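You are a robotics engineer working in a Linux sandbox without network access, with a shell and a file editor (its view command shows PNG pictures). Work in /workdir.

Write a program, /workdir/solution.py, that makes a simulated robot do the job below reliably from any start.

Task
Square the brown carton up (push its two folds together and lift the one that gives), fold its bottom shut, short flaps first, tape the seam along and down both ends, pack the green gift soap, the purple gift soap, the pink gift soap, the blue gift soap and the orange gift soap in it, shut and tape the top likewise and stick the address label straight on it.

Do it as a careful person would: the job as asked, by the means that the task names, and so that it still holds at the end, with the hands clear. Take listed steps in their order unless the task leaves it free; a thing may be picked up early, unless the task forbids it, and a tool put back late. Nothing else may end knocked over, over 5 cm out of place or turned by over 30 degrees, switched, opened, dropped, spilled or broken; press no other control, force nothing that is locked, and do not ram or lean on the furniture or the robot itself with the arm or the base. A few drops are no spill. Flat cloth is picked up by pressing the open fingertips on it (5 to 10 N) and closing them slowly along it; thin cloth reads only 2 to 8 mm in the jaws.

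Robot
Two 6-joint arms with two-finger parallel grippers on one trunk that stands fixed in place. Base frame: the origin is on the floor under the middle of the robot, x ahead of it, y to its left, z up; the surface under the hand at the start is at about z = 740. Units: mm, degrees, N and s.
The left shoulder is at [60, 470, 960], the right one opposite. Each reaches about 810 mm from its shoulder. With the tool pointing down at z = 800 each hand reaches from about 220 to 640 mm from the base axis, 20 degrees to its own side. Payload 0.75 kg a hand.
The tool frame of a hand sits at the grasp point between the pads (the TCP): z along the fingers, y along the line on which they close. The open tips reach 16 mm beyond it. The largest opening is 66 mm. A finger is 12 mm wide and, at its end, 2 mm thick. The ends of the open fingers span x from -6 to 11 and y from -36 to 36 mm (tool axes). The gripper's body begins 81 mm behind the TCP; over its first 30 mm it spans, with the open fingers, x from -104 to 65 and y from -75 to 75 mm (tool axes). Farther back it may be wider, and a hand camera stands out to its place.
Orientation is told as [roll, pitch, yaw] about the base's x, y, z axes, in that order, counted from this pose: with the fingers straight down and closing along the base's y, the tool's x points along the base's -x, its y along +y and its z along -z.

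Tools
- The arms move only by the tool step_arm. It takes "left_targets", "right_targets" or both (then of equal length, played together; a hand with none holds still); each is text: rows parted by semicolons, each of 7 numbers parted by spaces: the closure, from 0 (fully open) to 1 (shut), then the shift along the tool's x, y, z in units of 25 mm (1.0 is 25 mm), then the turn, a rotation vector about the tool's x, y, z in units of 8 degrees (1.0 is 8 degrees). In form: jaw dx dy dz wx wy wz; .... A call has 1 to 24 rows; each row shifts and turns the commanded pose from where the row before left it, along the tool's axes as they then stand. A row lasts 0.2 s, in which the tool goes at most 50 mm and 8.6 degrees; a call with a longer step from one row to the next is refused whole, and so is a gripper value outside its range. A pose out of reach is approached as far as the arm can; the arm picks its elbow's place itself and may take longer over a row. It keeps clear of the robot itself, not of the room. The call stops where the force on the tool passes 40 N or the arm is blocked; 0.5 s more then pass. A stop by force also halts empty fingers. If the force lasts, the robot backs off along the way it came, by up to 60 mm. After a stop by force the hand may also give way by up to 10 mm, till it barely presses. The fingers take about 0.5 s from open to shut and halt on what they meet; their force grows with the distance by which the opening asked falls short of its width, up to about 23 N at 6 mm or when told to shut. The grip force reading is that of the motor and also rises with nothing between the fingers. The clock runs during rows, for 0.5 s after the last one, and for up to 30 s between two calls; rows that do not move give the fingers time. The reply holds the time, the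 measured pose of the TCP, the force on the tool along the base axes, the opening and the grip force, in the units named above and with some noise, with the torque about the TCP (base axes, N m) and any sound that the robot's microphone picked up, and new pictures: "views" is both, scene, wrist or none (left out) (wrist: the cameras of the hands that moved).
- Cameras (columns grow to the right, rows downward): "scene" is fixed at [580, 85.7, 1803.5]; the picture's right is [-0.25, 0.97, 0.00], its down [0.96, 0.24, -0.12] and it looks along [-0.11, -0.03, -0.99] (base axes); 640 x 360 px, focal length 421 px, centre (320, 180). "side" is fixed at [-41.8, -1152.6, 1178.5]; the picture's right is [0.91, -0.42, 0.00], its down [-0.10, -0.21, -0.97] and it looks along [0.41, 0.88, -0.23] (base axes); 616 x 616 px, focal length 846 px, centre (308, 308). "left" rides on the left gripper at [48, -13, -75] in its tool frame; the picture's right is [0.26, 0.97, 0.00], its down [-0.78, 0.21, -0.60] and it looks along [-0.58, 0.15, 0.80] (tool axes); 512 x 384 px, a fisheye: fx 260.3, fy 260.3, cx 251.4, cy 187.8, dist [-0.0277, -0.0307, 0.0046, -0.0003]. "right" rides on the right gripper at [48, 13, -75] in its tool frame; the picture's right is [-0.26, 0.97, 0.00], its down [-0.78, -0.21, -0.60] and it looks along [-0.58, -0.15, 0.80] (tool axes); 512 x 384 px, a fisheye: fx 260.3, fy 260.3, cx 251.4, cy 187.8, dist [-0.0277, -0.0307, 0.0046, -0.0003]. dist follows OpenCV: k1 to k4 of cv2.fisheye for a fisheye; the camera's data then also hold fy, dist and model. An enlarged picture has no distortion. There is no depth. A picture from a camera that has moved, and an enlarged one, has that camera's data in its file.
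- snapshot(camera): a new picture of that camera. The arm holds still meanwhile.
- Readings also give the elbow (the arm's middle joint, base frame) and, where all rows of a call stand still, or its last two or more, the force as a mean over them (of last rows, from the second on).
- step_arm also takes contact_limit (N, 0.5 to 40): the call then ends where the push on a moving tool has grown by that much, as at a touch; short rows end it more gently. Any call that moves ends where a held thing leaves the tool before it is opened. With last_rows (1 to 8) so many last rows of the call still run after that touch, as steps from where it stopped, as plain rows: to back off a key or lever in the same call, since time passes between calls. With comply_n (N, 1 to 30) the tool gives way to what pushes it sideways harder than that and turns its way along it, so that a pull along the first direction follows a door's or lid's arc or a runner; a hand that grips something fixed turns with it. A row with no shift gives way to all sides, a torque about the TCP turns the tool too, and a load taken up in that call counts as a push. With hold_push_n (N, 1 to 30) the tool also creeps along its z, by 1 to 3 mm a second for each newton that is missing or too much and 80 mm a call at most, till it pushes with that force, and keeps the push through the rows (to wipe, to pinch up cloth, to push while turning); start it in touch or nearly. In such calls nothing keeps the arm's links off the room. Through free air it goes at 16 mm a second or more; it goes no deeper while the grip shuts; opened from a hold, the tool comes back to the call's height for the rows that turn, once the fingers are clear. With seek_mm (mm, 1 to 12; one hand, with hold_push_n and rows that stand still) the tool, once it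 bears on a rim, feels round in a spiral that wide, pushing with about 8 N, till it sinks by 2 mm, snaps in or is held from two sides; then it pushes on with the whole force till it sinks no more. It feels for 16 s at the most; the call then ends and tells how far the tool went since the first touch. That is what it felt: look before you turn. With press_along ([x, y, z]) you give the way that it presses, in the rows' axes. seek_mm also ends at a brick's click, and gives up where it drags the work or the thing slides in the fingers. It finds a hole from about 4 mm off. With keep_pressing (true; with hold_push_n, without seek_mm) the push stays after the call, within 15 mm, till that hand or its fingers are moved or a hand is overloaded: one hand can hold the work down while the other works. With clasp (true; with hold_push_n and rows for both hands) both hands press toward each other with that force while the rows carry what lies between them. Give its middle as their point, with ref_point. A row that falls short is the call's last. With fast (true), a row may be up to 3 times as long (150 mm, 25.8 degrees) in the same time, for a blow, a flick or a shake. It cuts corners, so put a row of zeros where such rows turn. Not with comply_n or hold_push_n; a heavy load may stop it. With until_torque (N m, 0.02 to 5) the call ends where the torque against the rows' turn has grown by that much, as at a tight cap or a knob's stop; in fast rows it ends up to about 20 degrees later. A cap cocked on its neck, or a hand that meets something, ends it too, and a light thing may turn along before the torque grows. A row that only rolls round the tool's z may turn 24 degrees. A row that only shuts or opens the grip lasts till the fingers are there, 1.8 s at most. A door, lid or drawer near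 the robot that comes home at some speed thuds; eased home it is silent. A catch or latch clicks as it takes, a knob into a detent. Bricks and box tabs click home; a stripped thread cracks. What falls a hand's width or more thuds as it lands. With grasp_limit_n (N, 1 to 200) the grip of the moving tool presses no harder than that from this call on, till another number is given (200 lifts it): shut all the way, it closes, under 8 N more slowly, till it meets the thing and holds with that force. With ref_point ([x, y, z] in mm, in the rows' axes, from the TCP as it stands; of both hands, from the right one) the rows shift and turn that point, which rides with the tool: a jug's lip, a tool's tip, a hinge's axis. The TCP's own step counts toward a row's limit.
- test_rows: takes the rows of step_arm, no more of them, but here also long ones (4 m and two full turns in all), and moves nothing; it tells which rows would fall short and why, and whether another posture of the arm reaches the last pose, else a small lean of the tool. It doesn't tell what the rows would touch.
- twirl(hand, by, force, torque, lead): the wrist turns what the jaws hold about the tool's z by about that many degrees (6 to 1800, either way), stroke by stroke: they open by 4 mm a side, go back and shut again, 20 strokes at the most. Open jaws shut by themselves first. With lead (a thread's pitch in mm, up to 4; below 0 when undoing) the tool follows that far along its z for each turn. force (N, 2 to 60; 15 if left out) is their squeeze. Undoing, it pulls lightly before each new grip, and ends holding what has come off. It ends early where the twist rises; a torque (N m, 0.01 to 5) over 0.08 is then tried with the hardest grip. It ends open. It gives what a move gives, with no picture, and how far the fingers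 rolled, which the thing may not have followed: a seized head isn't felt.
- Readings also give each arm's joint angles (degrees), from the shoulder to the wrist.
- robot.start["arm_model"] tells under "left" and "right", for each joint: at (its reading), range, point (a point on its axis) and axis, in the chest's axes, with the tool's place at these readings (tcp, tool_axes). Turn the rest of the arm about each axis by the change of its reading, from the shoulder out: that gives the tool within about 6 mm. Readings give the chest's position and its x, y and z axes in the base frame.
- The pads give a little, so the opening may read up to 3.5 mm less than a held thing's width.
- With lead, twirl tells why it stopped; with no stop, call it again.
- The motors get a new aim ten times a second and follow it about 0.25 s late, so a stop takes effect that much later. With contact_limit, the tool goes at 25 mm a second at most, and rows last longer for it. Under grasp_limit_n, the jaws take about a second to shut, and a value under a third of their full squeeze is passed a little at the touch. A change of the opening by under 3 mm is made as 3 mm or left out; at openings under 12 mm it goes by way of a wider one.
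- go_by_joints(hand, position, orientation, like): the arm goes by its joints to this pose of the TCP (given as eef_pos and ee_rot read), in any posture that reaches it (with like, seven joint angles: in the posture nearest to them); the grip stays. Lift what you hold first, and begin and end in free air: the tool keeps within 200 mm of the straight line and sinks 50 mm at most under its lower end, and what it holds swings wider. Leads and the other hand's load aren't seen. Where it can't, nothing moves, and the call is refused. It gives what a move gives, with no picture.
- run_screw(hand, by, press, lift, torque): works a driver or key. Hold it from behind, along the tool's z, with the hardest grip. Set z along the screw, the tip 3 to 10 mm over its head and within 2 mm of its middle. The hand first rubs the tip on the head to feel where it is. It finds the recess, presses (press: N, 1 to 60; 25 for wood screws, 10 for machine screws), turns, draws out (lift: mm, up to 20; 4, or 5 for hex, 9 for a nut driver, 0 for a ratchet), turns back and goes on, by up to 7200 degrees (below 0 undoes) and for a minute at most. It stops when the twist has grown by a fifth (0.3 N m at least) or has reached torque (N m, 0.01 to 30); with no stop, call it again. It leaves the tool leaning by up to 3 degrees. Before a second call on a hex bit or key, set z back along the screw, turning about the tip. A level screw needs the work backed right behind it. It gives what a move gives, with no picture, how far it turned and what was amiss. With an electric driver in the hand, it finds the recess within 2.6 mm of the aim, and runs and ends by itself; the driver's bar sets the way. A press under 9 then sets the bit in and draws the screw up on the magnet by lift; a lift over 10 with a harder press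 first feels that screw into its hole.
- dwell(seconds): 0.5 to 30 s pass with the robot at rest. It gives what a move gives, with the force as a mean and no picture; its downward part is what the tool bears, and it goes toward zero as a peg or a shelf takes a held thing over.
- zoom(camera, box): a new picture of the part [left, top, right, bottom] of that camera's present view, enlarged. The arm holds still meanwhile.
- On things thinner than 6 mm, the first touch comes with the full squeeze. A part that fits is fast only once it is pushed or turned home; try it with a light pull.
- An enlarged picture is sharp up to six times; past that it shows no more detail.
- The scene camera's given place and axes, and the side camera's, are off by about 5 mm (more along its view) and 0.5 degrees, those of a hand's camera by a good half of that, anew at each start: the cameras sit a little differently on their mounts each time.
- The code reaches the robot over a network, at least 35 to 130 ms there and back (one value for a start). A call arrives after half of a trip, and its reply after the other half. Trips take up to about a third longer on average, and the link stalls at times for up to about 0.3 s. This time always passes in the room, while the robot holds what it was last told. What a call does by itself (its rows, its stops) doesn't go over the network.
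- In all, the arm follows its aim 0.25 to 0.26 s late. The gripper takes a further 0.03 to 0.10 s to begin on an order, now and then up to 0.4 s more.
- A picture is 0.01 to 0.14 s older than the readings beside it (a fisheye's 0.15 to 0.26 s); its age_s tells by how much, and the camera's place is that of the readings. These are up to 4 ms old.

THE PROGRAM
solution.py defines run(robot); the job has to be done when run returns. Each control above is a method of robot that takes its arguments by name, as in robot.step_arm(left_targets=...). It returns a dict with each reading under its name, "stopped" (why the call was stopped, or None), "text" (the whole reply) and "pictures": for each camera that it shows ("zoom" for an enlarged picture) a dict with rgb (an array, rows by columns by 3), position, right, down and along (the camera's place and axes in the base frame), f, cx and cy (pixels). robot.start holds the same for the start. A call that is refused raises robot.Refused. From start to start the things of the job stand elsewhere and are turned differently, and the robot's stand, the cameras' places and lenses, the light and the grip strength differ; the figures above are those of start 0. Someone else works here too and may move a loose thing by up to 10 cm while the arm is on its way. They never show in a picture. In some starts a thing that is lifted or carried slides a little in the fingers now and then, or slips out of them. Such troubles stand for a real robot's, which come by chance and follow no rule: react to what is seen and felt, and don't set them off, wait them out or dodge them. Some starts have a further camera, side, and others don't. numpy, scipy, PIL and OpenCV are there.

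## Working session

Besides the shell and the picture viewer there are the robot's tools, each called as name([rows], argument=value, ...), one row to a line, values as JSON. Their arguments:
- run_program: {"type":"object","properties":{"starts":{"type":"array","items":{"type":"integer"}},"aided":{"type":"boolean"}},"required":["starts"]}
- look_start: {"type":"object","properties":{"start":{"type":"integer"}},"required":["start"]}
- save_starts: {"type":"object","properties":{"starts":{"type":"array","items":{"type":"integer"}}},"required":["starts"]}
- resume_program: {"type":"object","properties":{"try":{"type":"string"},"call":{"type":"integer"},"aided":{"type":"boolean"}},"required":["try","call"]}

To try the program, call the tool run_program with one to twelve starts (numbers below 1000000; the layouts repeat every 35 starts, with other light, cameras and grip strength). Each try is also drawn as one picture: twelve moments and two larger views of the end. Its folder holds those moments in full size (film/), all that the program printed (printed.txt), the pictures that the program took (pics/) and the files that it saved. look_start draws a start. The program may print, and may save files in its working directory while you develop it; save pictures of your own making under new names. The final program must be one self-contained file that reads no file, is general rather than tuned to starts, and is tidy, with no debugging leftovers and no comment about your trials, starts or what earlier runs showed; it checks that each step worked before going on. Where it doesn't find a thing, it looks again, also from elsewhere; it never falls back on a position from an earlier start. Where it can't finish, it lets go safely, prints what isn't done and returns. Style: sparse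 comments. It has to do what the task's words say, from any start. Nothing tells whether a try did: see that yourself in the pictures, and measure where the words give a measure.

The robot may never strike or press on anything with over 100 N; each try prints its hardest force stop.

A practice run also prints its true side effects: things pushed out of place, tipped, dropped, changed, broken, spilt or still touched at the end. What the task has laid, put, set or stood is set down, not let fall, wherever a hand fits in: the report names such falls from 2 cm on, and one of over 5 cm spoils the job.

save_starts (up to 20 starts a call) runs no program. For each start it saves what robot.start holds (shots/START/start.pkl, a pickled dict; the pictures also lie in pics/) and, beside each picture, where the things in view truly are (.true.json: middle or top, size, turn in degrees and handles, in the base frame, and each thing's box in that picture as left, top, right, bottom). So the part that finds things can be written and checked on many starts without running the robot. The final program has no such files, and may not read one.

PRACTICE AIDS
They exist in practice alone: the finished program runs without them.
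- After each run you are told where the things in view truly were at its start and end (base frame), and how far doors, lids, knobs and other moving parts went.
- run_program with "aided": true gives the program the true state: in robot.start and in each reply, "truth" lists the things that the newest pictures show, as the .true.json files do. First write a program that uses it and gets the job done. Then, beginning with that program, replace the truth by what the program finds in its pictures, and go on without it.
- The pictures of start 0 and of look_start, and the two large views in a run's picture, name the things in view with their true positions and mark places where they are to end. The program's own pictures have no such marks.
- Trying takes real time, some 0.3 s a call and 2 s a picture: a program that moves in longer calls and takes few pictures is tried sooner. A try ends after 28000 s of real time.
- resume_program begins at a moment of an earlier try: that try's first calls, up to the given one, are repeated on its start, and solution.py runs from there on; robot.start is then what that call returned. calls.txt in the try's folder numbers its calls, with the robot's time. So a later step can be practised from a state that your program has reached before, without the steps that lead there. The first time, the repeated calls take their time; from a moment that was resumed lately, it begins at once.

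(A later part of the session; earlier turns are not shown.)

```bash
cd /workdir; cat src/base0.py; cat src/arm1.py
```

```text
import time
import numpy as np
from scipy.spatial.transform import Rotation as Rot
np.set_printoptions(precision=1, suppress=True, linewidth=170)
R0=np.diag([-1.,1,-1])
def A(*a): return np.array(a,float)
def unit(v): v=np.asarray(v,float); return v/np.linalg.norm(v)
def rv(axis,deg): return Rot.from_rotvec(unit(axis)*np.radians(deg)).as_matrix()
def Rz(d): return rv([0,0,1],d)
def from_rpy(r): return Rot.from_euler('xyz',r,degrees=True).as_matrix()@R0
def to_rpy(R): return Rot.from_matrix(R@R0).as_euler('xyz',degrees=True)
def rotvec(R): return np.degrees(Rot.from_matrix(R).as_rotvec())
def frame(z,y):
    z=unit(z); y=np.asarray(y,float); y=unit(y-z*(y@z)); return np.column_stack([np.cross(y,z),y,z])
def rvec(r): return Rot.from_rotvec(np.radians(r)).as_matrix()
SIDE={'left':-1.,'right':1.}
LIM=np.array([[-175,175],[-104,70],[2,178],[-175,175],[-105,126],[-175,175]],float)
STICK=A(.13,.29,.2,.18,.24,.13)
STICK_LOAD=A(0,.055,.045,0,0,0)
SAG=A(0,.11,.1,.6,.35,0)
KP=1.8*A(43,265,227,10,37,10.4)
TIP=A(0,0,16)
NOISE=A(.2,4,2,.06,.3,.05)
Z=A(0,0,1)
O=np.zeros(3)
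def tn(a): return np.tan(np.radians(a))
def sn(a): return np.sin(np.radians(a))
def cs(a): return np.cos(np.radians(a))
def Ry(d):
    c,s=np.cos(np.radians(d)),np.sin(np.radians(d)); return np.array([[c,0,s],[0,1,0],[-s,0,c]])
def Rz(d):
    c,s=np.cos(np.radians(d)),np.sin(np.radians(d)); return np.array([[c,-s,0],[s,c,0],[0,0,1]])
def shoulder(h): return A(60,-470*SIDE[h],960)
def chain(h,q):
    s=SIDE[h]; B=Rz(s*q[0]); U=B@Ry(q[1]); F=B@Ry(q[1]+q[2]); G=F@Rz(s*q[3]); W=G@Ry(q[4]); R=W@Rz(s*q[5])
    o=shoulder(h); e=o+U@A(60,0,300); w=e+F@A(0,0,300)
    return w+199.7*R[:,2],R,[(o,A(0,0,s)),(o,B[:,1]),(e,B[:,1]),(w,s*F[:,2]),(w,G[:,1]),(w,s*R[:,2])]
def fk(h,q): return chain(h,q)[:2]
def jac(h,q,tip=TIP):
    p,R,ax=chain(h,q); X=p+R@tip
    return np.array([np.r_[np.cross(a,X-o)/1000,a] for o,a in ax]).T
def weight(h,q,load=0):
    p,R,ax=chain(h,q); o,e,w=ax[1][0],ax[2][0],ax[3][0]
    M=[(1,.8,o+.8*(e-o)),(2,1.1,(e+w)/2),(5,1.1,w+90*R[:,2]),(5,load,p+60*R[:,2])]
    return np.array([sum(m*9.81e-3*((c-o)[0]*a[1]-(c-o)[1]*a[0]) for k,m,c in M if k>=j) for j,(o,a) in enumerate(ax)])
def wrap(a): return (a+180)%360-180
def ik_all(h,p,R):
    s=SIDE[h]; w=p-199.7*R[:,2]-shoulder(h)
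    d=np.linalg.norm(w); U=np.hypot(60,300)
    if d>U+299: return []
    psi=np.degrees(np.arctan2(w[1],w[0]))
    a=np.degrees(np.arccos(np.clip((U*U+d*d-300**2)/(2*U*d),-1,1)))
    e=180-np.degrees(np.arccos(np.clip((U*U+300**2-d*d)/(2*U*300),-1,1)))
    up=np.degrees(np.arctan2(np.hypot(w[0],w[1]),w[2]))-a
    q2=up-11.31; q4=e+11.31
    W=(Rz(psi)@Ry(q2+q4)).T@R
    out=[]
    for sg in (1,-1):
        b=sg*np.degrees(np.arccos(np.clip(W[2,2],-1,1)))
        al=np.degrees(np.arctan2(sg*W[1,2],sg*W[0,2])); ga=np.degrees(np.arctan2(sg*W[2,1],-sg*W[2,0]))
        out.append(A(s*psi,q2,q4,s*al,b,s*ga))
    return out
def margin(q): return float(np.min(np.minimum(q-LIM[:,0],LIM[:,1]-q)))
def ik(h,p,R,near=None):
    c=[q for q in ik_all(h,np.asarray(p,float),R) if margin(q)>0]
    if not c: return None
    if near is None: return c[0]
    return min(c,key=lambda q:np.abs(q-near).max())
def aim(az,el,roll=0):
    return Rz(az)@Ry(90+el)@Rz(roll)
class Hand:
    def __init__(s,name):
        s.name=name; s.jaw=0.; s.bias=np.zeros(6); s.load=0.; s.lean=np.zeros(6); s.tip=TIP; s.push=np.zeros(3)
    @property
    def X(s): return s.p+s.R@s.tip
    @property
    def gX(s): return s.gp+s.gR@s.tip
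    def rest(s):
        s.gp,s.gR,s.gq=s.p.copy(),s.R.copy(),s.q.copy(); s.cp,s.cR=s.gp,s.gR; s.lean=np.zeros(6); s.push=np.zeros(3)
class Bot:
    def __init__(s,robot):
        s.robot=robot; s.H={h:Hand(h) for h in SIDE}; s.truth={}; s.n=0; s.hist=[]
        s.take(robot.start)
        for H in s.H.values(): H.rest()
        s.L,s.R=s.H['left'],s.H['right']
    def take(s,r):
        s.r=r
        if 'left_eef_pos' in r:
            s.t=r['time_s']
            for h,H in s.H.items():
                H.p=np.array(r[h+'_eef_pos'],float); H.R=from_rpy(r[h+'_ee_rot']); H.F=np.array(r.get(h+'_mean force',r[h+'_force']),float)
                H.T=np.array(r[h+'_wrist_torque']); H.gap=r[h+'_finger_gap']; H.ff=r[h+'_finger_force']
                H.q=np.delete(np.array(r[h+'_joint angles'],float),2)
                q=ik(h,H.p,H.R,H.q)
                if q is not None and abs(H.q[4])>8 and np.abs(q-H.q).max()<5: H.q=q
        for t in r.get('truth',None) or []: s.truth[t['name'].replace('brown carton ','')]=dict(t,t=s.t)
        return r
    def call(s,f,**k):
        s.n+=1
        return s.take(getattr(s.robot,f)(**k))
    def rows(s,H,path):
        "path: (X,R,jaw,F) a row; gives the commands that make the soft joints follow it"
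        out=[]; q0=H.gq; lean=H.lean; cp,cR=H.cp,H.cR
        for X,R,jaw,F in path:
            p=X-R@H.tip; q=ik(H.name,p,R,q0)
            assert q is not None,('unreachable',H.name,X,to_rpy(R))
            assert np.abs(q-q0).max()<60,('branch',H.name,q0,q)
            lean=np.clip(lean+(q-q0)/0.04,-1,1); q0=q
            g=weight(H.name,q,H.load)
            p2,R2=fk(H.name,q+H.bias-SAG*g+(STICK+STICK_LOAD*np.abs(g))*lean+np.degrees(jac(H.name,q,H.tip)[:3].T@F/KP))
            k=int(max(np.linalg.norm(p2-cp)/49,np.linalg.norm(rotvec(cR.T@R2))/8.5))+1
            r=rotvec(cR.T@R2)
            for i in range(1,k+1): out.append(dict(cp=cp+(p2-cp)*i/k,cR=cR@rvec(r*i/k),gp=p,gR=R,gq=q,lean=lean,jaw=jaw,push=F))
            cp,cR=p2,R2
        return out
    def play(s,paths,**kw):
        paths={h:s.rows(s.H[h],v) for h,v in paths.items()}
        n=max(len(v) for v in paths.values())
        paths={h:v+[v[-1]]*(n-len(v)) for h,v in paths.items()}
        for i in range(0,n,24):
            args={}
            for h,v in paths.items():
                H=s.H[h]; p,R=H.cp,H.cR; rows=[]
                for w in v[i:i+24]:
                    rows.append('%.4f %.5f %.5f %.5f %.5f %.5f %.5f'%(w['jaw'],*R.T@(w['cp']-p)/25,*rotvec(R.T@w['cR'])/8)); p,R=w['cp'],w['cR']
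                args[h+'_targets']=';'.join(rows)
            r=s.call('step_arm',views='none',**args,**kw)
            for h,v in paths.items():
                H=s.H[h]; H.__dict__.update(v[min(i+24,n)-1])
                if r['stopped']: H.rest()
                s.hist.append(dict(h=h,n=s.n,qc=ik(h,H.cp,H.cR,H.q),q=H.q,gq=H.gq,F=H.F,T=H.T,lean=H.lean))
            if r['stopped']:
                for H in s.H.values(): H.rest()
                print('STOP',s.n,r['stopped']); return r
            for ln in r['text'].split('\n'):
                if any(w in ln for w in('short','sound','heard','click','thud')): print('NOTE',s.n,ln)
        return r
    def line(s,h,way,v=100,w=40,n=None):
        "way: list of dict(X=,R=,jaw=,F=) or tuples (X,R,jaw,F); None keeps"
        H=s.H[h]; X,R,j,F=H.gX,H.gR,H.jaw,H.push; out=[]
        for wp in way:
            wp=tuple(wp)+(None,)*(4-len(wp))
            X2=X if wp[0] is None else np.array(wp[0],float); R2=R if wp[1] is None else wp[1]; j=j if wp[2] is None else wp[2]
            F2=F if wp[3] is None else np.array(wp[3],float)
            r=rotvec(R.T@R2); k=n or max(1,int(np.ceil(max(np.linalg.norm(X2-X)/(v*.2),np.linalg.norm(r)/(min(w,38)*.2),np.linalg.norm(F2-F)/3))))
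            for i in range(1,k+1): out.append((X+(X2-X)*i/k,R@rvec(r*i/k),j,F+(F2-F)*i/k))
            X,R,F=X2,R2,F2
        return out
    def move(s,h,*way,v=100,w=38,**kw): return s.play({h:s.line(h,way,v,w)},**kw)
    def both(s,wl,wr,v=100,w=38,**kw): return s.play({'left':s.line('left',wl,v,w),'right':s.line('right',wr,v,w)},**kw)
    def grip(s,h,j,rows=3,**kw): H=s.H[h]; return s.play({h:[(H.gX,H.gR,j,H.push)]*rows},**kw)
    def jump(s,h,X,R,q=None):
        H=s.H[h]; p=np.array(X,float)-R@H.tip; q=ik(h,p,R) if q is None else q
        assert q is not None,('unreachable',h,p)
        r=s.call('go_by_joints',hand=h,position=[float(x) for x in p],orientation=[float(x) for x in to_rpy(R)],like=[float(x) for x in np.insert(q,2,0)])
        H.rest()
        if r['stopped']: print('STOP',r['stopped'])
        else: H.cp,H.cR,H.gp,H.gR=p,R,p,R; H.gq=ik(h,p,R,H.q)
    def trim(s,*hs,n=2,tol=1.0):
        for i in range(n):
            todo=[s.H[h] for h in hs if np.linalg.norm(s.H[h].gX-s.H[h].X)>tol]
            if not todo: break
            for H in todo:
                e=H.gq-H.q; big=np.abs(e)>0.05
                H.bias=np.clip(H.bias+.7*e*(np.abs(H.lean)>.99)*big,-.35,.35)
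                H.lean=np.where(big,np.sign(e),H.lean)
            s.play({H.name:[(H.gX,H.gR,H.jaw,H.push)]*2 for H in todo})
    def resist(s,H):
        "the force that would take up the joints' lag"
        W=jac(H.name,H.q,H.tip)[:3].T/NOISE[:,None]
        return np.linalg.solve(W.T@W+np.eye(3)/25,W.T@(np.radians(H.gq-H.q)*KP/NOISE))
    def follow(s,paths,fmax=12,tol=4,tries=3,v=60,gain=.7):
        for i in range(len(next(iter(paths.values())))):
            for k in range(tries):
                rows={}
                for h,way in paths.items():
                    H=s.H[h]; J=jac(h,H.q,H.tip)[:3]; c,V=np.linalg.eigh(1000*(J/KP)@J.T)
                    F=V@np.clip(V.T@H.push+gain*np.minimum(1/c,1.2)*(V.T@(H.gX-H.X)),-fmax,fmax)
                    rows[h]=s.line(h,[(way[i][0],way[i][1],None,F)],v)
                r=s.play(rows)
                if r['stopped']: return False
                if all(np.linalg.norm(s.H[h].gX-s.H[h].X)<tol for h in paths): break
        return True
    def go(s,h,*way,tol=1.0,**kw):
        r=s.move(h,*way,**kw)
        if not r['stopped']: s.trim(h,tol=tol)
        return r
    def show(s,tag,h=None):
        for H in ([s.H[h]] if h else s.H.values()):
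            print(f'#{s.n} {tag} {H.name[0]} X',H.X,'err',H.X-H.gX,'push',H.push,'F',H.F,'gap',H.gap)
    def snap(s,cam): return s.call('snapshot',camera=cam)['pictures'][cam]
    def zoom(s,cam,X,size):
        p=s.cams[cam]; Hh,W=p['rgb'].shape[:2]
        d=np.array(X)-p['position']; z=d@p['along']; c=A(p['cx']+p['f']*(d@p['right'])/z,p['cy']+p['f']*(d@p['down'])/z)
        hh=min(size*p['f']/z/2,Hh/2); w=hh*W/Hh
        c=np.clip(c,[w,hh],[W-w,Hh-hh])
        return s.call('zoom',camera=cam,box=[int(c[0]-w),int(c[1]-hh),int(c[0]+w),int(c[1]+hh)])['pictures']['zoom']
    def carton(s):
        T=s.truth; o=[]
        for k in ['right wall','left wall','back wall','left bottom flap','right bottom flap','front bottom flap','back bottom flap','left top flap','right top flap','front top flap','back top flap']:
            if k in T and T[k]['t']>=s.t-1.5: o.append(''.join(w[0] for w in k.split()[:2])+'=%.0f'%T[k]['now'])
        c=T.get('brown carton')
        if c and c['t']>=s.t-1.5: o.append('C%s y%.0f t%.0f'%(c['centre'],c['yaw'],c['tilt']))
        print(f'#{s.n} carton',' '.join(o))
    def arc(s,h,*qs,v=150,w=38):
        H=s.H[h]; q0=H.gq; out=[]
        for q in qs:
            P=[fk(h,q0+(q-q0)*t) for t in np.linspace(0,1,21)]
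            k=int(20*max(max(np.linalg.norm(a[0]-c[0])/(v*.2),np.linalg.norm(rotvec(a[1].T@c[1]))/(w*.2)) for a,c in zip(P,P[1:])))+1
            for i in range(1,k+1):
                p,R=fk(h,q0+(q-q0)*i/k); out.append((p+R@H.tip,R,H.jaw,np.zeros(3)))
            q0=q
        return out
    def sync(s,h):
        H=s.H[h]; q=ik(h,H.cp,H.cR,H.gq)
        s.call('go_by_joints',hand=h,position=[float(x) for x in H.cp],orientation=[float(x) for x in to_rpy(H.cR)],like=[float(x) for x in np.insert(q,2,0)])
    def glide(s,h,*qs,**kw):
        H=s.H[h]; todo=[]; q0=H.gq; H.bias=np.zeros(6); s.sync(h)
        for q in qs:
            if q0[4]*q[4]<0:
                t=np.clip((abs(q0[4])+A(-14,14))/abs(q-q0)[4],0,1)
                s.play({h:s.arc(h,*todo,q0+(q-q0)*t[0],**kw)}); todo=[]
                k=q0+(q-q0)*t[1]; p,R=fk(h,k); s.jump(h,p+R@H.tip,R,k)
            todo.append(q); q0=q
        return s.play({h:s.arc(h,*todo,**kw)})
    def swing(s,h,X,R,near=None,**kw):
        H=s.H[h]; c=[q for q in ik_all(h,np.array(X,float)-R@H.tip,R) if margin(q)>0]; assert c,('unreachable',h,X)
        return s.glide(h,min(c,key=lambda q:np.abs(q-H.gq).max()+100*(q[4]*H.gq[4]<0)),**kw)
def track(h,poses,tip,q):
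    out=[]
    for X,R in poses:
        c=ik_all(h,X-R@tip,R)
        if not c: return None
        q2=min(c,key=lambda k:np.abs(wrap(k-q)).max()); q=q+wrap(q2-q); out.append(q)
    return np.array(out)
def branches(h,poses,tip):
    X,R=poses[0]; out=[]
    for q in ik_all(h,X-R@tip,R):
        T=track(h,poses,tip,q)
        if T is not None: out.append((min(min(margin(k) for k in T),2*np.abs(T[:,4]).min()),T))
    return sorted(out,key=lambda t:-t[0])
def prepare(b,h,options,park):
    "options: lists of poses; goes to park in the posture that serves the best of them"
    H=b.H[h]; best=None
    for i,poses in enumerate(options):
        for m,T in branches(h,[(park,poses[0][1])]+poses,H.tip)[:1]:
            if best is None or m>best[0]: best=(m,T,i)
    m,T,i=best; print(h,'margin %.0f'%m,i,T[1],T[-1])
    b.jump(h,park,options[i][0][1],T[0]); return i
```

```bash
cd /workdir; cat src/st.py
```

```text
class Box:
    def __init__(s,x,y,dl,top):
        s.C=A(x,y,0); s.dl=dl; s.top=top; s.n=Rz(dl)@A(1,0,0); s.u=Rz(dl)@A(0,1,0)
    def at(s,a,b,z): return s.C+s.u*a+s.n*b+Z*(s.top+z)
def reach(b,h,poses,**kw):
    "goes by the joints to the first pose, in the posture that serves all of them best"
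    H=b.H[h]; m,T=max(branches(h,poses,H.tip),key=lambda t:min(t[0],25)-np.abs(t[1][0]-H.gq).max()/50+4*(t[1][0][4]>0))
    if m<8: print('margin',h,m,T[0])
    return b.glide(h,T[0],**kw)
def arrive(b,h,poses,lift=24,**kw):
    "like reach, but comes down on the first pose from above, by the shoulder"
    H=b.H[h]; m,T=max(branches(h,poses,H.tip),key=lambda t:min(t[0],25)-np.abs(t[1][0]-H.gq).max()/50)
    if m<8: print('margin',h,m,T[0])
    return b.glide(h,T[0]-A(0,lift,0,0,0,0),T[0],**kw)
def leave(b,*hs,lift=24): return b.play({h:b.arc(h,b.H[h].gq-A(0,lift,0,0,0,0)) for h in hs})
def see_box(b,top):
    b.zoom('scene',A(400,-30,top),420); t=b.truth['brown carton']; i=b.truth['inside']
    if i['t']<b.t-1.5: b.zoom('side',A(400,-30,850),500); t=b.truth['brown carton']; i=b.truth['inside']
    dl=(t['yaw']-90+(1 if top>870 else -1)*(b.truth['right wall']['now']/2-45))%180
    w=A(*t['centre']); n=Rz(dl)@A(1,0,0); C=w-n*76.5*np.sign(n@(w-A(*i['top']))); b.carton(); print('box',C,dl)
    return Box(C[0],C[1],dl,top)
def short_flaps(b,B):
    def pose(h,a,off=3):
        s=-SIDE[h]; inw=-s*B.u; l=np.interp(a,[40,100,150],[52,44,40])
        ln,lo=(15,np.interp(a,[0,80,150],[3,8,0])) if h=='right' else (10,np.interp(a,[0,90,150],[25,20,2]))
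        return B.at(s*111,20,-6)+l*(inw*sn(a)+Z*cs(a))+off*(-inw*cs(a)+Z*sn(a)),frame(-Z+tn(ln)*B.n+tn(lo)*inw,B.u)
    for h in SIDE:
        H=b.H[h]; H.tip=TIP; H.jaw=1; X,R=pose(h,0,30)
        reach(b,h,[(X-B.n*70*(h=='right')+Z*45-B.u*20*SIDE[h],R)]+[pose(h,a) for a in (0,60,150)]); b.go(h,(X,))
    b.follow({h:[pose(h,a) for a in np.linspace(0,150,11)] for h in SIDE},tol=5)
    b.call('dwell',seconds=6)
    b.both(*[[pose(h,a)+(None,O) for a in (140,120,100,80,60)] for h in SIDE])
    b.both([(b.L.gX+Z*80+B.u*40,)],[(b.R.gX+Z*75-B.u*15-B.n*20,aim(B.dl,62))])
def long_flaps(b,B):
    def pose(h,a,off=3):
        s=-SIDE[h]; inw=-s*B.n; l=np.interp(a,[30,85],[58,48])
        return B.at(20,s*77,-2)+l*(inw*sn(a)+Z*cs(a))+off*(-inw*cs(a)+Z*sn(a)),aim(B.dl+(30 if h=='right' else 225),38)
    for h in SIDE:
        X,R=pose(h,0,25 if B.top>870 else 42); reach(b,h,[(X+Z*70-SIDE[h]*(B.n+B.u)*20,R),(X,R),pose(h,85)]); b.go(h,(X,))
    b.follow({h:[pose(h,a) for a in np.linspace(-5,85,9)[1:]] for h in SIDE},tol=5)
    b.call('dwell',seconds=5)
    b.both(*[[pose(h,a)+(None,O) for a in (80,60,40)] for h in SIDE])
    b.both([(b.L.gX+Z*50+B.u*30,)],[(b.R.gX+Z*40-B.n*60-B.u*60,)])
def hold(b,B):
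    R=aim(B.dl-90,48); reach(b,'left',[(B.at(92,0,90),R),(B.at(92,0,0),R)])
    b.go('left',(B.at(92,0,70),R,0)); b.follow({'left':[(B.at(92,0,z),R) for z in (45,30,15,5)]},tries=2)
    b.move('left',(B.at(92,0,0),None,None,A(0,0,-16))); b.show('hold','left')
GUN=np.column_stack([A(sn(35),0,cs(35)),A(0,-1,0),A(cs(35),0,-sn(35))]); ROLLER=A(118,28,162)
def take_gun(b,hp,yaw):
    H=b.R; H.tip=O; G=Rz(yaw); R=rv(G[:,0],-6)@aim(yaw,72,180); P=hp+G@A(42,0,4); H.jaw=.4
    def at(a): return P+G@A(190*(1-cs(a)),0,190*sn(a))
    reach(b,'right',[(P+Z*200,aim(yaw,80))]); reach(b,'right',[(P+Z*130,R),(P,R)])
    b.go('right',(P+Z*50,)); b.go('right',(P,),v=40); b.show('at gun','right')
    b.grip('right',1,rows=8,grasp_limit_n=15); H.load=.4
    b.move('right',*[(at(a),) for a in (15,28,40)],(at(40)+Z*15,),v=60); b.grip('right',1,rows=5,grasp_limit_n=200); b.move('right',(at(40)+Z*95,))
    H.tip=ROLLER; b.v['G']=GUN
def gun_pose(B,a,z,th,ck=0,c=0): return B.at(a,c,z),gunR(B.dl+90,th)@Ry(ck)@GUN.T
def put_gun(b,hp,yaw):
    H=b.R; H.tip=O; G=Rz(yaw); R=aim(yaw,72,180); P=hp+G@A(34,12,0)
    m,T=branches('right',[(P+Z*220,R),(P,R)],O)[0]
    b.glide('right',A(10,0,90,0,60,-60),T[0])
    def at(a): return P+G@A(192*(1-cs(a)),0,192*sn(a))
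    b.go('right',(at(37)+Z*25,)); b.move('right',(at(37),),(at(33),),v=30)
    b.grip('right',1,rows=3,grasp_limit_n=9); H.load=.2
    b.move('right',*[(at(a),) for a in (26,18,9,0)],v=30)
    H.load=0; b.grip('right',.45,rows=4,grasp_limit_n=200); b.move('right',(P-R[:,2]*60+Z*30,),(P+Z*200,aim(yaw,80,180)))
def clasp_pose(c,dl,roll,back=0,el=13):
    "the right hand's open tips steer the carton by a long wall; the left hand's tip is the counter-point"
    n=Rz(dl)@A(1,0,0); az=np.degrees(np.arctan2(*(c-shoulder('left'))[1::-1]))
    return (c+n*(77+back),aim(dl+180+np.clip(wrap(az-dl-180),-25,25),el)),(c-n*(79+back),rv(n,roll)@aim(dl,el))
def carry(b,c0,dl0,c1,dl1,r0=0,r1=0):
    def pose(t,up=0,back=0):
        c=c0+(c1-c0)*t
        if r0!=r1: c[2]=740+(c0[2]-740)*cs(90*t)+(c1[2]-740)*sn(90*t)+up
        return clasp_pose(c,dl0+(dl1-dl0)*t,r0+(r1-r0)*t,back),Rz(dl0+(dl1-dl0)*t)@A(7,0,0)
    way=[pose(0)]+[pose(t,22) for t in np.linspace(0,1,10)]+[pose(1,-2)]
    b.both(*[[p] for p in pose(0,0,12)[0]]); b.trim(*SIDE)
    b.both(*[[way[0][0][i]+(None,way[0][1]*(2*i-1))] for i in (0,1)],v=25)
    b.play({h:b.line(h,[p[i]+(None,F*(2*i-1)) for p,F in way[1:]],n=2) for i,h in enumerate(SIDE)}); b.grip('right',0,rows=1); b.show('carried')
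    b.both(*[[pose(1,-2,3)[0][i]+(None,O),pose(1,0,30)[0][i]] for i in (0,1)],v=50)
def take_up(b,c,dl,c1,dl1):
    for i,h in enumerate(SIDE):
        H=b.H[h]; H.tip=TIP; H.jaw=1-i; arrive(b,h,[clasp_pose(c,dl,0,50)[i],clasp_pose(c,dl,0)[i]]+[clasp_pose(c1,dl1,r)[i] for r in (0,-90,0,90)],lift=30)
def flip(b,B,P):
    c=B.at(0,0,-48); m=A(P[0]-24,P[1],853); take_up(b,c,B.dl,m,90)
    carry(b,c,B.dl,m,90,0,-90); b.zoom('side',m,600); b.carton(); mark(b)
    m=m+A(24,0,0)
    b.both(*[[clasp_pose(m,90,r,30)[i] for r in (0,90)] for i in (0,1)])
    carry(b,m,90,A(*P,812),90,90,0); b.zoom('side',m,600)
    b.both(*[[p] for p in clasp_pose(A(*P,830),90,0,60)]); leave(b,*SIDE,lift=40)
SLOTS=[(-52,20,0),(52,20,0),(0,0,0),(-50,18,30),(50,18,30)]
def stretch(h,p,R): return np.linalg.norm(p-199.7*R[:,2]-shoulder(h))
def pack(b,B,c,yaw,slot):
    H=b.L; H.tip=O; a,lean,z=slot; P=A(c[0],c[1],777); out=unit((P-shoulder('left'))*[1,1,0])
    def cost(o): R=aim(o[0],o[1])@rv([1,0,0],o[2]); return 10*max(stretch('left',P,R)-562,0)+75-o[1]+2*abs(o[2])-5*R[:,2]@out+3*R[1,2]*5
    az,el,sd=min([(k,e,s) for k in (yaw,yaw+180) for e in (75,68,62,56) for s in (0,8,-8,15,-15,22,-22)],key=cost); R=aim(az,el)@rv([1,0,0],sd); print(az,el,sd)
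    Q=B.at(a,-22,0); Q[2]=748+z+29*cs(lean)+25*sn(lean)+5+39*sn(75-el); RQ=lambda e:rv(B.n,lean*np.sign(a))@aim(B.dl+180,e)
    far=max(stretch('left',P,R)-500,0); over=(P+Z*100-out*far*.4,R); high=(P+Z*175-out*far*.8,R)
    way=[high,(Q+Z*(955-Q[2]),RQ(60)),(Q+Z*(892-Q[2]),RQ(73)),(Q+Z*30,RQ(75))]
    H.jaw=0; reach(b,'left',[over,(P,R)]+way,v=220)
    b.go('left',(P+Z*35,)); b.go('left',(P,),v=50); b.grip('left',1,rows=6,grasp_limit_n=12); H.load=.11; b.show('grip','left')
    b.move('left',(P+Z*45,),*way[:2],v=150); b.trim('left'); b.move('left',*way[2:]); b.move('left',(Q,),v=50); b.show('in','left'); b.zoom('scene',B.at(0,0,40),300)
    b.grip('left',.11,rows=3); H.load=0; b.move('left',(Q-H.gR[:,2]*20,),*way[2:0:-1]); b.carton()
def splay(b,B):
    def pose(h,t,l=44):
        s=-SIDE[h]; M=rv(B.u,s*np.interp(t,[0,1,2,3],[0,62,-20,10] if h=='left' else [0,58,30,30]))
        return B.at(45,s*76.5,-2)+M@Z*l,M@aim(B.dl-90,86)
    for h in SIDE:
        H=b.H[h]; H.tip=O; H.jaw=.3; arrive(b,h,[pose(h,0,115)]+[pose(h,t) for t in (0,.5,1,1.5,2)],lift=10)
    b.trim(*SIDE); b.both(*[[pose(h,0)] for h in SIDE]); b.trim(*SIDE)
    b.play({h:[pose(h,0)+(1,O)]*4 for h in SIDE},grasp_limit_n=200); b.show('grip')
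    b.play({h:b.line(h,[pose(h,t) for t in np.linspace(0,1,9)[1:]],n=2) for h in SIDE}); b.call('dwell',seconds=2); b.zoom('side',B.at(0,0,40),500); b.carton(); b.show('out')
    b.play({h:b.line(h,[pose(h,t) for t in np.linspace(1,2,10)[1:]],n=2) for h in SIDE}); b.call('dwell',seconds=2); b.zoom('side',B.at(0,0,40),500); b.carton(); b.play({h:b.line(h,[pose(h,t) for t in (2.3,2.6,3)],n=2) for h in SIDE})
    b.play({h:[pose(h,3)+(.45,O)]*3 for h in SIDE}); b.both(*[[pose(h,3,115)] for h in SIDE]); leave(b,*SIDE,lift=15)
def drag(b,B,T):
    H=b.L; H.tip=O; H.jaw=.35
    def pose(t,z=36):
        dl=B.dl+(T.dl-B.dl)*t; return B.at(111.5,0,z)*(1-t)+T.at(111.5,0,z)*t,aim(dl+180,80)
    way=[pose(t) for t in np.linspace(0,1,7)]
    arrive(b,'left',[pose(0,110)]+way,lift=10); b.trim('left'); b.go('left',way[0]); b.grip('left',1,rows=4,grasp_limit_n=200); b.show('grip','left')
    b.move('left',*way[1:],v=50,w=15); b.follow({'left':way[-1:]},tol=2.5); b.show('dragged','left')
    b.move('left',(None,None,.35,O)); b.grip('left',.35,rows=2); b.move('left',pose(1,110)); leave(b,'left',lift=25)
def top_flaps(b,B):
    def pose(h,a,c=None,roll=0):
        s=-SIDE[h]; inw=-s*B.u; l=np.interp(a,[40,98],[48,58 if h=='right' else 38]); off=np.interp(a,[-20,0,90],[25,8,2])
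        X=B.at(s*111.5,0,-6)+l*(inw*sn(max(a,0))+Z*cs(max(a,0)))+off*(-inw*cs(a)+Z*sn(a))
        if h=='right': return X+B.n*(25 if c is None else c),frame(-Z+tn(15)*B.n+tn(np.interp(a,[0,80],[3,8]))*inw,B.u)
        return X+B.n*(44 if c is None else c),aim(B.dl-90,40,roll)
    b.R.tip=TIP; b.R.jaw=1; b.L.tip=A(0,-33,16); b.L.jaw=0
    for h in SIDE:
        X,R=pose(h,-20); reach(b,h,[(X+Z*70-B.n*70*(h=='right'),R)]+[pose(h,a) for a in (0,50,98)]+[pose(h,98,-30,40)]); b.go(h,(X,))
    look=lambda t:(b.zoom('scene',B.at(0,0,20),300),b.carton(),b.show(t,'left'),mark(b))
    b.follow({h:[pose(h,a) for a in np.linspace(0,98,7)] for h in SIDE},tol=5); look('short')
    b.move('right',pose('right',93)+(None,O),pose('right',93,-20),pose('right',102,-20)+(None,A(0,0,-15)))
    b.follow({'left':[pose('left',95,c,r) for c,r in ((46,25),(46,50),(40,65),(25,65),(10,65),(-3,65))]},tol=6,tries=2); look('tipped'); b.L.tip=A(0,33,16)
    def over(a):
        h=62*cs(a); roll=np.degrees(np.arcsin(min((h+2)/50.6,.9)))
        return B.at(74-42*sn(roll),74-62*sn(a),h),aim(B.dl-90,40,roll)
    for aa in ((50,60,70),(80,89)):
        b.follow({'left':[over(a) for a in aa]},tol=6,tries=2); look('tipped')
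def last_flap(b,B):
    def pose(a,off=3):
        l=np.interp(a,[30,85],[60,48])
        return B.at(45,-77,-2)+l*(B.n*sn(a)+Z*cs(a))+off*(-B.n*cs(a)+Z*sn(a)),aim(B.dl+30,38)
    H=b.L; b.move('left',(None,aim(B.dl-90,40,-20),None,-Z*5),(B.at(45,42,2),),v=60); X=H.gX-H.gR[:,1]*33; H.tip=TIP
    b.play({'left':[(X+(B.at(45,42,0)-X)*t,H.gR,t,H.push) for t in np.linspace(0,1,7)[1:]]}); b.move('left',(None,aim(B.dl-90,45),None,-Z*16)); b.show('braced','left')
    X,R=pose(-32,20); b.move('right',(b.R.gX+Z*20,None,None,O),(b.R.gX+Z*110,),(X+Z*90,)); reach(b,'right',[(X+Z*70-B.u*20,R),(X,R),pose(85)]); b.go('right',(X,)); b.zoom('side',B.at(0,0,20),400); b.carton(); mark(b)
    for aa in ((-30,-15,0),(15,30),(45,60,75,86)):
        b.follow({'right':[pose(a) for a in aa]},tol=6); b.zoom('side',B.at(0,0,20),400); b.carton(); b.show('fold')
    b.call('dwell',seconds=5); mark(b)
    b.both([(B.at(55,55,30),None,None,O),(B.at(60,70,70),)],[pose(a)+(None,O) for a in (80,60,40)]); H.tip=TIP
    b.both([(b.L.gX+Z*30+B.u*30,)],[(b.R.gX+Z*40-B.n*60-B.u*60,)])
def tape(b,B,ck=12):
    H=b.R; u,n=B.u,B.n
    def P(a,z,th,F=O):
        d=np.array([np.interp(th,[-45,0,55],k) for k in ([-5,-1,0],[3,8,14],[-17,-6,3])]); X,R=gun_pose(B,a-d[0],z-d[2],th,ck,-d[1]); return X,R,None,F
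    def look(tag,size=300): gunlook(b,B.at(0,0,0),B.dl,tag,size); print('   wd %.0f'%stretch('right',H.p,H.R),H.q); mark(b)
    S=[P(-160,60,-20),P(-128,-52,-45),P(0,12,0),P(125,-55,55)]
    m,T=branches('right',[p[:2] for p in S],H.tip)[0]; print(m,T)
    b.play({'right':b.arc('right',A(10,0,90,0,60,-60),T[0])}); b.trim('right'); b.snap('left'); look('upright',500)
    b.go('right',P(-145,-15,-40),P(-145,-46,-52)); look('near')
    b.move('right',P(-127,-46,-52,u*4),v=20); look('wall'); b.move('right',P(-126,-25,-52,u*4),v=20); print('-25')
    b.move('right',P(-126,-8,-52,u*4),v=20); print('-8'); b.move('right',P(-124,6,-46,u*4),P(-116,16,-38,u*3),P(-104,16,-30,u*2),v=20); b.snap('left'); look('edge')
    b.move('right',P(-98,12,-28,-Z*5),P(-40,12,-12,-Z*7),P(35,12,0,-Z*7),v=30); look('top')
    b.move('left',(b.L.gX,None,None,O),(B.at(105,20,35),))
    b.L.jaw=1; b.swing('left',B.at(50,70,40),aim(B.dl+215,48)); b.go('left',(B.at(10,58,20),)); b.move('left',(B.at(10,58,0),None,None,-Z*14),v=30)
    b.move('right',P(95,12,28,-Z*7),v=30); b.move('right',P(115,14,38,-Z*3),P(134,10,45),P(134,-16,55),v=20); look('low')
    b.move('right',P(125,-16,55,-u*4),P(125,-55,55,-u*4),v=20); look('wall')
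    b.move('right',P(125,-55,42,-u*4),v=20,w=15); look('cut')
    b.move('right',(H.gX+u*25,None,None,O),v=30); b.move('right',(H.gX+Z*130,))
    b.both([(b.L.gX+Z*40,None,None,O),(b.L.gX+Z*90+u*60+n*40,)],[gun_pose(B,0,90,0,12)]); mark(b)
def take_label(b,c,ps,el=14):
    H=b.R; H.tip=O; R=frame(aim(ps+75,el)[:,2],Z); P=c+Rz(ps)@A(-49,-24,2); d=R[:,2]
    H.jaw=.65; reach(b,'right',[(P-d*60+Z*150,R),(P,R)]); print(H.q)
    b.go('right',(P-d*50,)); b.go('right',(P,),v=40); b.grip('right',1,rows=5)
    b.move('right',(P+Z*20,),(P+Z*70-Rz(ps)@A(10,0,0),),v=30); b.move('right',(P+Z*170,))
    H.tip=R.T@(c-P); return R.T@Rz(ps)
```

```bash
cd /workdir; cat src/dev.py; cat src/e2.py; cat mk.sh last.sh side.sh dry.py; ls runs | tail -80 | tr '\n' ' '
```

```text
import pickle,os,glob
KEEP='load cp cR gp gR gq lean bias jaw push tip'.split()
def begin(robot,frm=None):
    "frm: (run dir, call) when resumed"
    b=Bot(robot)
    if frm:
        S=pickle.load(open(f'/workdir/runs/{frm[0]}/state.pkl','rb'))
        b.n=frm[1]; b.log={k:v for k,v in S['log'].items() if k<=b.n}; b.cams=S['cams']; b.v={}
        if b.n in b.log and 'v' in b.log[b.n]:
            for h,H in b.H.items(): H.__dict__.update(b.log[b.n][h])
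            b.v=pickle.loads(b.log[b.n]['v']); b.truth=dict(b.log[b.n]['truth'],**b.truth)
        else: print('no mark')
    else:
        b.log={}; b.cams=robot.start['pictures']; b.v={}
    return b
def mark(b,tag=''):
    b.log[b.n]={h:{k:getattr(H,k) for k in KEEP} for h,H in b.H.items()}; b.log[b.n]['v']=pickle.dumps(b.v); b.log[b.n]['truth']=dict(b.truth)
    pickle.dump({'log':b.log,'cams':b.cams,'hist':b.hist},open('state.pkl','wb')); print('MARK',b.n,tag,'t',b.t)
def gunR(azd,th):
    d=Rz(azd)@A(1,0,0)
    gx=-Z*cs(th)-d*sn(th); gy=-d*cs(th)+Z*sn(th)
    return np.column_stack([gx,gy,np.cross(gx,gy)])
def true_gun(b):
    from scipy.optimize import least_squares
    g=b.truth['red tape gun']; hp=A(*g['handles'][0]); d=A(*g['centre'])-hp; G0=b.R.R@b.v['G']
    def f(r):
        G=rvec(r)@G0; return np.r_[G@A(93.5,17.5,0)-d,2*(np.degrees(np.arccos(G[2,2]))-g['tilt']),.01*r]
    G=rvec(least_squares(f,O+.01).x)@G0
    return hp+G@A(232.5,-33,0),G,rotvec(G0.T@G)
def gunlook(b,C,dl,tag,size=330,at=None):
    H=b.R; b.zoom('side',H.X+Z*40 if at is None else at,size); X,G,r=true_gun(b); M=Rz(dl).T
    f=lambda v:(M@v)[[1,0,2]]
    print(b.n,tag,'unz read',f(H.X-C),'true',f(X-C),'tilt %.0f cock %.0f'%(np.degrees(np.arctan2(-f(G[:,0])[0],-G[2,0])),np.degrees(np.arcsin(f(G[:,0])[1]))),'push',f(H.push),'res',f(b.resist(H)),'F',f(H.F),'gap',H.gap)
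def run(robot):
    b=begin(robot,('102_start20',672)); B=Box(398.8,-72.4,51,835); H=b.R; L=b.L
    def look(tag):
        b.zoom('side',B.at(0,-20,10),240); t=b.truth['address label']; d=A(*t['centre'])-B.at(0,0,0)
        print(b.n,tag,'age %.0f'%(b.t-t['t']),A(d@B.u,d@B.n,d[2]),t['yaw']-B.dl,t['tilt'],t['foot_top_z'],'err',H.X-H.gX,H.F); b.carton()
    b.move('left',(B.at(30,200,100),))
    b.move('right',(H.gX+Z*90,)); H.tip=TIP; H.jaw=1; R=aim(B.dl,72); reach(b,'right',[(B.at(0,-42,90),R),(B.at(0,-42,0),R)])
    b.go('right',(B.at(-10,-50,15),)); b.move('right',(B.at(-10,-50,0),None,None,-Z*7),v=30); look('down')
    for way in ([(55,-50)],[(55,-30),(-45,-30)],[(-45,-10),(55,-10)],[(55,-70),(-45,-70),(-45,-50),(0,-50)]):
        b.move('right',*[(B.at(a,c,0),) for a,c in way],v=50); look('wipe')
    b.move('right',(H.gX+Z*60,None,None,O),(B.at(0,-150,100),)); look('free'); b.zoom('scene',B.at(0,0,0),200); mark(b)
#!/bin/bash
cd /workdir; cat src/base0.py src/arm1.py src/dev.py src/st.py "$@" > solution.py; python3 -m py_compile solution.py
#!/bin/bash
# last.sh cols scale [n] [rundir]: montage of the last n pictures of the newest run
cd /workdir; d=${4:-$(ls -d runs/* | tail -1)}
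f=$(ls $d/pics/*.png | grep -v '/000_' | tail -${3:-4})
python3 mont.py v/a.png $1 $2 $f; echo $d $(echo $f | wc -w)
#!/bin/bash
# side.sh cols scale n : montage of the last n square (side cam) zooms
cd /workdir; d=${4:-$(ls -d runs/* | tail -1)}
f=$(python3 -c "
import glob,sys
from PIL import Image
f=[x for x in sorted(glob.glob('$d/pics/*.png'),key=lambda s:int(s.split('/')[-1].split('_')[0])) if '/000_' not in x and len(set(Image.open(x).size))==1]
print(' '.join(f[-$3:]))")
python3 mont.py v/a.png $1 $2 $f
"kinematic dry run of solution.py: catches unreachable poses and big joint steps"
import runpy,os,pickle,sys,numpy as np
os.makedirs('/tmp/dry',exist_ok=True); os.chdir('/tmp/dry')
M=runpy.run_path('/workdir/solution.py'); G=M['run'].__globals__; Bot=G['Bot']
class Fake:
    start=pickle.load(open('/workdir/shots/20/start.pkl','rb'))
def sync(H): H.p,H.R,H.q=H.gp,H.gR,H.gq
def play(s,paths,**kw):
    s.n+=1
    for h,v in paths.items():
        H=s.H[h]; rows=s.rows(H,v); Q=np.array([H.gq]+[w['gq'] for w in rows])
        m=min(G['margin'](q) for q in Q); sg=np.abs(Q[:,4]).min(); st=np.abs(np.diff(Q,axis=0)).max()
        if m<5 or sg<12 or st>20: print(f'  !line {sys._getframe(1).f_lineno}/{sys._getframe(2).f_lineno} {h} margin {m:.0f} q6 {sg:.0f} step {st:.0f}',Q[-1],rows[-1]['gp'])
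        H.__dict__.update(rows[-1]); sync(H)
    return dict(stopped=None,text='')
def call(s,f,**k):
    s.n+=1; return dict(stopped=None,pictures={'zoom':None,k.get('camera'):None},text='')
def jump(s,h,X,R,q=None):
    H=s.H[h]; p=np.array(X,float)-R@H.tip; q=G['ik'](h,p,R) if q is None else q
    assert q is not None; H.cp,H.cR,H.gp,H.gR,H.gq=p,R,p,R,q; sync(H)
Bot.play=play; Bot.call=call; Bot.jump=jump; Bot.show=lambda *a,**k:None; Bot.carton=lambda *a:None
b0=G['begin']
def begin(robot,frm=None):
    b=b0(robot,frm)
    for H in b.H.values(): sync(H)
    return b
G['begin']=begin; G['mark']=lambda *a:None; G['see_box']=lambda b,top:G['Box'](*eval(os.environ.get('BOX','392,-85,57')),top); G['true_gun']=lambda b:(b.R.X,b.R.R@b.v['G'],np.zeros(3)); G['gunlook']=lambda *a,**k:None
M['run'](Fake()); print('dry ok')
024_start20 025_start20 026_start20 027_start20 028_start20 029_start20 030_start20 031_start20 032_start20 033_start20 034_start20 035_start20 036_start20 037_start20 038_start20 039_start20 040_start20 041_start20 042_start20 043_start20 044_start20 045_start20 046_start20 047_start20 048_start20 049_start20 050_start20 051_start20 052_start20 053_start20 054_start20 055_start20 056_start20 057_start20 058_start20 059_start20 060_start20 061_start20 062_start20 063_start20 064_start20 065_start20 066_start20 067_start20 068_start20 069_start20 070_start20 071_start20 072_start20 073_start20 074_start20 075_start20 076_start20 077_start20 078_start20 079_start20 080_start20 081_start20 082_start20 083_start20 084_start20 085_start20 086_start20 087_start20 088_start20 089_start20 090_start20 091_start20 092_start20 093_start20 094_start20 095_start20 096_start20 097_start20 098_start20 099_start20 100_start20 101_start20 102_start20 103_start20 
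```

```bash
cd /workdir; for r in 031 033 035 039 065 102; do d=$(ls -d runs/${r}_*); echo "=== $d"; ls $d | tr '\n' ' '; echo; awk '/^def run|^def square|^def stand|^def ledge|^def lift/{f=1} f{print}' $d/solution.py | head -70; done
```

```text
=== runs/031_start20
calls.txt film film.png pics printed.txt solution.py state.pkl 
def run(robot):
    b=begin(robot,('018_start20',32)); b.R.bias*=0; b.L.bias*=0
    C=A(470,65,740)
    def look(tag):
        b.zoom('side',C+[-30,-50,90],480); b.carton(); b.show(tag)
    b.move('right',(b.R.gX+[0,0,100],))
    RR=frame(aim(40,42)[:,2],A(0,0,1)); d=Rz(40)@A(1,0,0); K=A(381,-178,740)
    print(RR, b.R.gq, ik_all('right',K-RR@b.R.tip,RR))
    b.swing('right',K-d*25+[0,0,60],RR); b.go('right',(K-d*25+[0,0,12],),v=40)
    for z in (6,2,-2): b.move('right',(K-d*25+[0,0,z],),v=15); b.show('dn','right')
    X=b.L.gX; b.move('left',(X,aim(-10,47,90)),w=15); b.move('left',(X+[1,0,-6],None,None,[0,0,-6]),v=15); b.show('down','left'); b.zoom('side',X,100)
    p0=K+d*8+[0,0,1.5]
    b.move('right',(p0,),v=15); b.show('in','right'); b.zoom('side',p0,150); look('in'); mark(b)
    def arc(t): return (p0+A(0,150*(np.cos(np.radians(2))-np.cos(np.radians(t))),150*(np.sin(np.radians(t))-np.sin(np.radians(2))))+d*min(t/2,12),)
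    t0=2
    for t1 in (10,25,45):
        b.move('right',*[arc(t) for t in np.linspace(t0,t1,5)[1:]],v=30); t0=t1
        look(t1); mark(b)
=== runs/033_start20
calls.txt film film.png pics printed.txt solution.py state.pkl 
def run(robot):
    b=begin(robot,('032_start20',68)); b.R.rest()
    C=A(470,65,740)
    def look(tag):
        b.zoom('side',C+[-30,-50,90],480); b.carton(); b.show(tag)
    b.move('right',(b.R.gX+[0,0,1],)) if 0 else 0
    RR=frame(aim(88,60)[:,2],A(0,0,1)); d=A(0,1,0); K=A(412,-183,740)
    b.jump('right',K+[0,-15,130],RR); print(b.R.q)
    b.go('right',(K-d*15+[0,0,20],),v=60); b.go('right',(K-d*15+[0,0,4.5],),v=15); b.show('dn','right')
    b.move('left',(A(374,43,742.5),None,None,[0,0,-10]),v=15); b.show('down','left')
    p0=K+[0,0,4.5]
    b.move('right',(p0,),(None,None,None,[0,3,0]),v=15); b.show('in','right'); mark(b)
    p0=b.R.X.copy()
    def arc(t): return (p0+A(0,150*(np.cos(np.radians(2))-np.cos(np.radians(t))),150*(np.sin(np.radians(t))-np.sin(np.radians(2)))),)
    t0=2
    for t1 in (10,25,45,60,75,90):
        b.move('right',*[arc(t) for t in np.linspace(t0,t1,5)[1:]],v=30); t0=t1
        look(t1); mark(b)
=== runs/035_start20
calls.txt film film.png pics printed.txt solution.py state.pkl 
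def run(robot):
    b=begin(robot,('034_start20',125))
    C=A(470,65,740)
    def look(tag):
        b.zoom('side',C+[-30,-20,90],480); b.carton()
    Aa=A(412,-35,743.5)
    def arc(t,r=138): t=np.radians(t); return (Aa+A(0,-r*np.cos(t)-4*np.sin(t),r*np.sin(t)-4*np.cos(t)),)
    t0=85
    for t1 in (65,45,25,145,100,70,40,160,110,80,50):
        b.move('right',*[arc(t,138) for t in np.linspace(t0,t1,12)[1:]],v=80); t0=t1
        b.grip('right',0,rows=5); look(t1); mark(b,t1)
=== runs/039_start20
calls.txt film film.png pics printed.txt solution.py state.pkl 
def run(robot):
    b=begin(robot,('035_start20',146)); H=b.R
    C=A(470,65,740)
    def look(tag):
        b.zoom('side',C+[-50,-20,130],560); b.carton(); b.show(tag,'right')
    b.move('left',(b.L.gX+[-30,0,25],None,None,[0,0,0])); b.move('left',(A(300,330,950),))
    b.move('right',(H.gX+[-20,-40,130],),(A(330,-230,1000),)); look('away')
    H.tip=A(0,0,0)
    R=aim(20,0,-90); P0=A(408,55,896); P1=A(345,-40,972); d=R[:,2]
    poses=[(P0+(P1-P0)*t+[0,0,50*np.sin(np.pi*t)],Ry(90*t)@R) for t in np.linspace(0,1,13)]
    m,T=branches('right',[(P0-d*60,R)]+poses,H.tip)[0]; print(m,T[0],T[-1])
    S=A(340,-100,1000)
    b.jump('right',S,R,ik('right',S,R,T[0])); b.grip('right',.3); look('jumped')
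    b.go('right',(P0-d*70+[0,0,80],),(P0-d*70,)); look('before'); mark(b); b.go('right',(P0,),v=60); look('at')
    b.grip('right',1,rows=5); H.load=.09; look('shut'); mark(b)
    if H.gap<1: return
    b.move('right',(P0+[-15,0,25],)); look('lift')
    b.move('right',*poses[2:7]); look('half')
    b.move('right',*poses[7:]); look('up'); mark(b)
    b.move('right',(P1+[0,0,-14],),v=20); look('down'); mark(b)
=== runs/065_start20
calls.txt film film.png pics printed.txt solution.py state.pkl 
def run(robot):
    b=begin(robot,('039_start20',163)); H=b.R
    C=A(392,-85,740)
    R=aim(20,0,-90); P0=A(408,55,896); P1=A(478,-45,990)
    def pose(t):
        f=np.radians(90*t); P=P0+(P1-P0)*t; P[2]=max(765+218*np.sin(f)+157*np.cos(f),P[2]); return (P,Ry(90*t)@R)
    poses=[pose(t) for t in np.linspace(0,1,13)]
    b.move('right',(P0+[0,0,30],)); b.move('right',*poses[1:])
    C0=A(404,-28,740); R1=poses[-1][1]
    turn=[(C0+(C-C0)*t+Rz(-126*t)@(P1-C0),Rz(-126*t)@R1) for t in np.linspace(0,1,13)]
    b.move('right',*turn[1:]); b.trim('right')
    b.move('right',(H.gX+[0,0,-20],),v=20); b.grip('right',.4); H.load=0; b.move('right',(H.gX-H.gR[:,2]*70,)); 
    b.swing('right',A(400,-280,1030),aim(20,70))
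    B=see_box(b,909); mark(b)
    short_flaps(b,B); B=see_box(b,909); mark(b)
    long_flaps(b,B); B=see_box(b,909); mark(b)
    hold(b,B); B=see_box(b,909); b.v['B']=(*B.C[:2],B.dl,B.top); mark(b)
    take_gun(b,A(364,-334,778),1); mark(b)
    S=[gun_pose(B,-160,60,-20,8),gun_pose(B,-126,-45,-40,8),gun_pose(B,0,13,0,8),gun_pose(B,126,-45,52,8)]
    m,T=branches('right',S,H.tip)[0]; print(m,T)
    way=b.arc('right',A(10,0,90,0,60,-60),T[0]); print(np.array([np.r_[w[0],w[0]-w[1]@H.tip] for w in way[::5]]))
    b.play({'right':way}); b.trim('right'); gunlook(b,B.C+Z*B.top,B.dl,'upright',500); mark(b)
=== runs/102_start20
calls.txt film film.png pics printed.txt solution.py state.pkl 
def run(robot):
    b=begin(robot,('100_start20',649)); B=Box(398.8,-72.4,51,835); H=b.R; L=b.L; G=b.v['LG']
    def look(tag):
        b.zoom('side',B.at(0,-20,10),300); t=b.truth['address label']; d=A(*t['centre'])-B.at(0,0,0)
        print(b.n,tag,'age %.0f'%(b.t-t['t']),A(d@B.u,d@B.n,d[2]),t['yaw']-B.dl,t['tilt'],t['foot_top_z'],'gap',H.gap,'err',H.X-H.gX,L.X-L.gX); mark(b)
    
    RQ=Rz(B.dl-90)@G.T; H.tip=O; Q=B.at(49,-35-24,0); up=lambda a:rv(B.n,-a)@RQ
    R=aim(-62,46); L.tip=TIP; L.jaw=1; reach(b,'left',[(B.at(-25,30,70),R),(B.at(-25,-30,0),R)])
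    b.go('right',(Q+Z*45,up(10))); b.go('right',(Q+Z*28,),v=30); b.go('right',(Q+Z*14,),v=30); look('14')
    b.go('left',(B.at(-25,-32,30),)); b.move('left',(B.at(-25,-32,0),None,None,-Z*8),v=30); look('pinned')
    b.grip('right',.85,rows=3); look('open'); b.move('right',(H.gX-H.gR[:,2]*25,),v=20); look('out')
    b.move('right',(H.gX-H.gR[:,2]*25,),v=30); b.move('right',(H.gX+Z*60,)); look('away'); b.zoom('scene',B.at(0,0,0),220)
    b.move('left',(L.gX+Z*40,None,None,O),(B.at(0,90,80),)); look('free'); b.zoom('scene',B.at(0,0,0),220)
```

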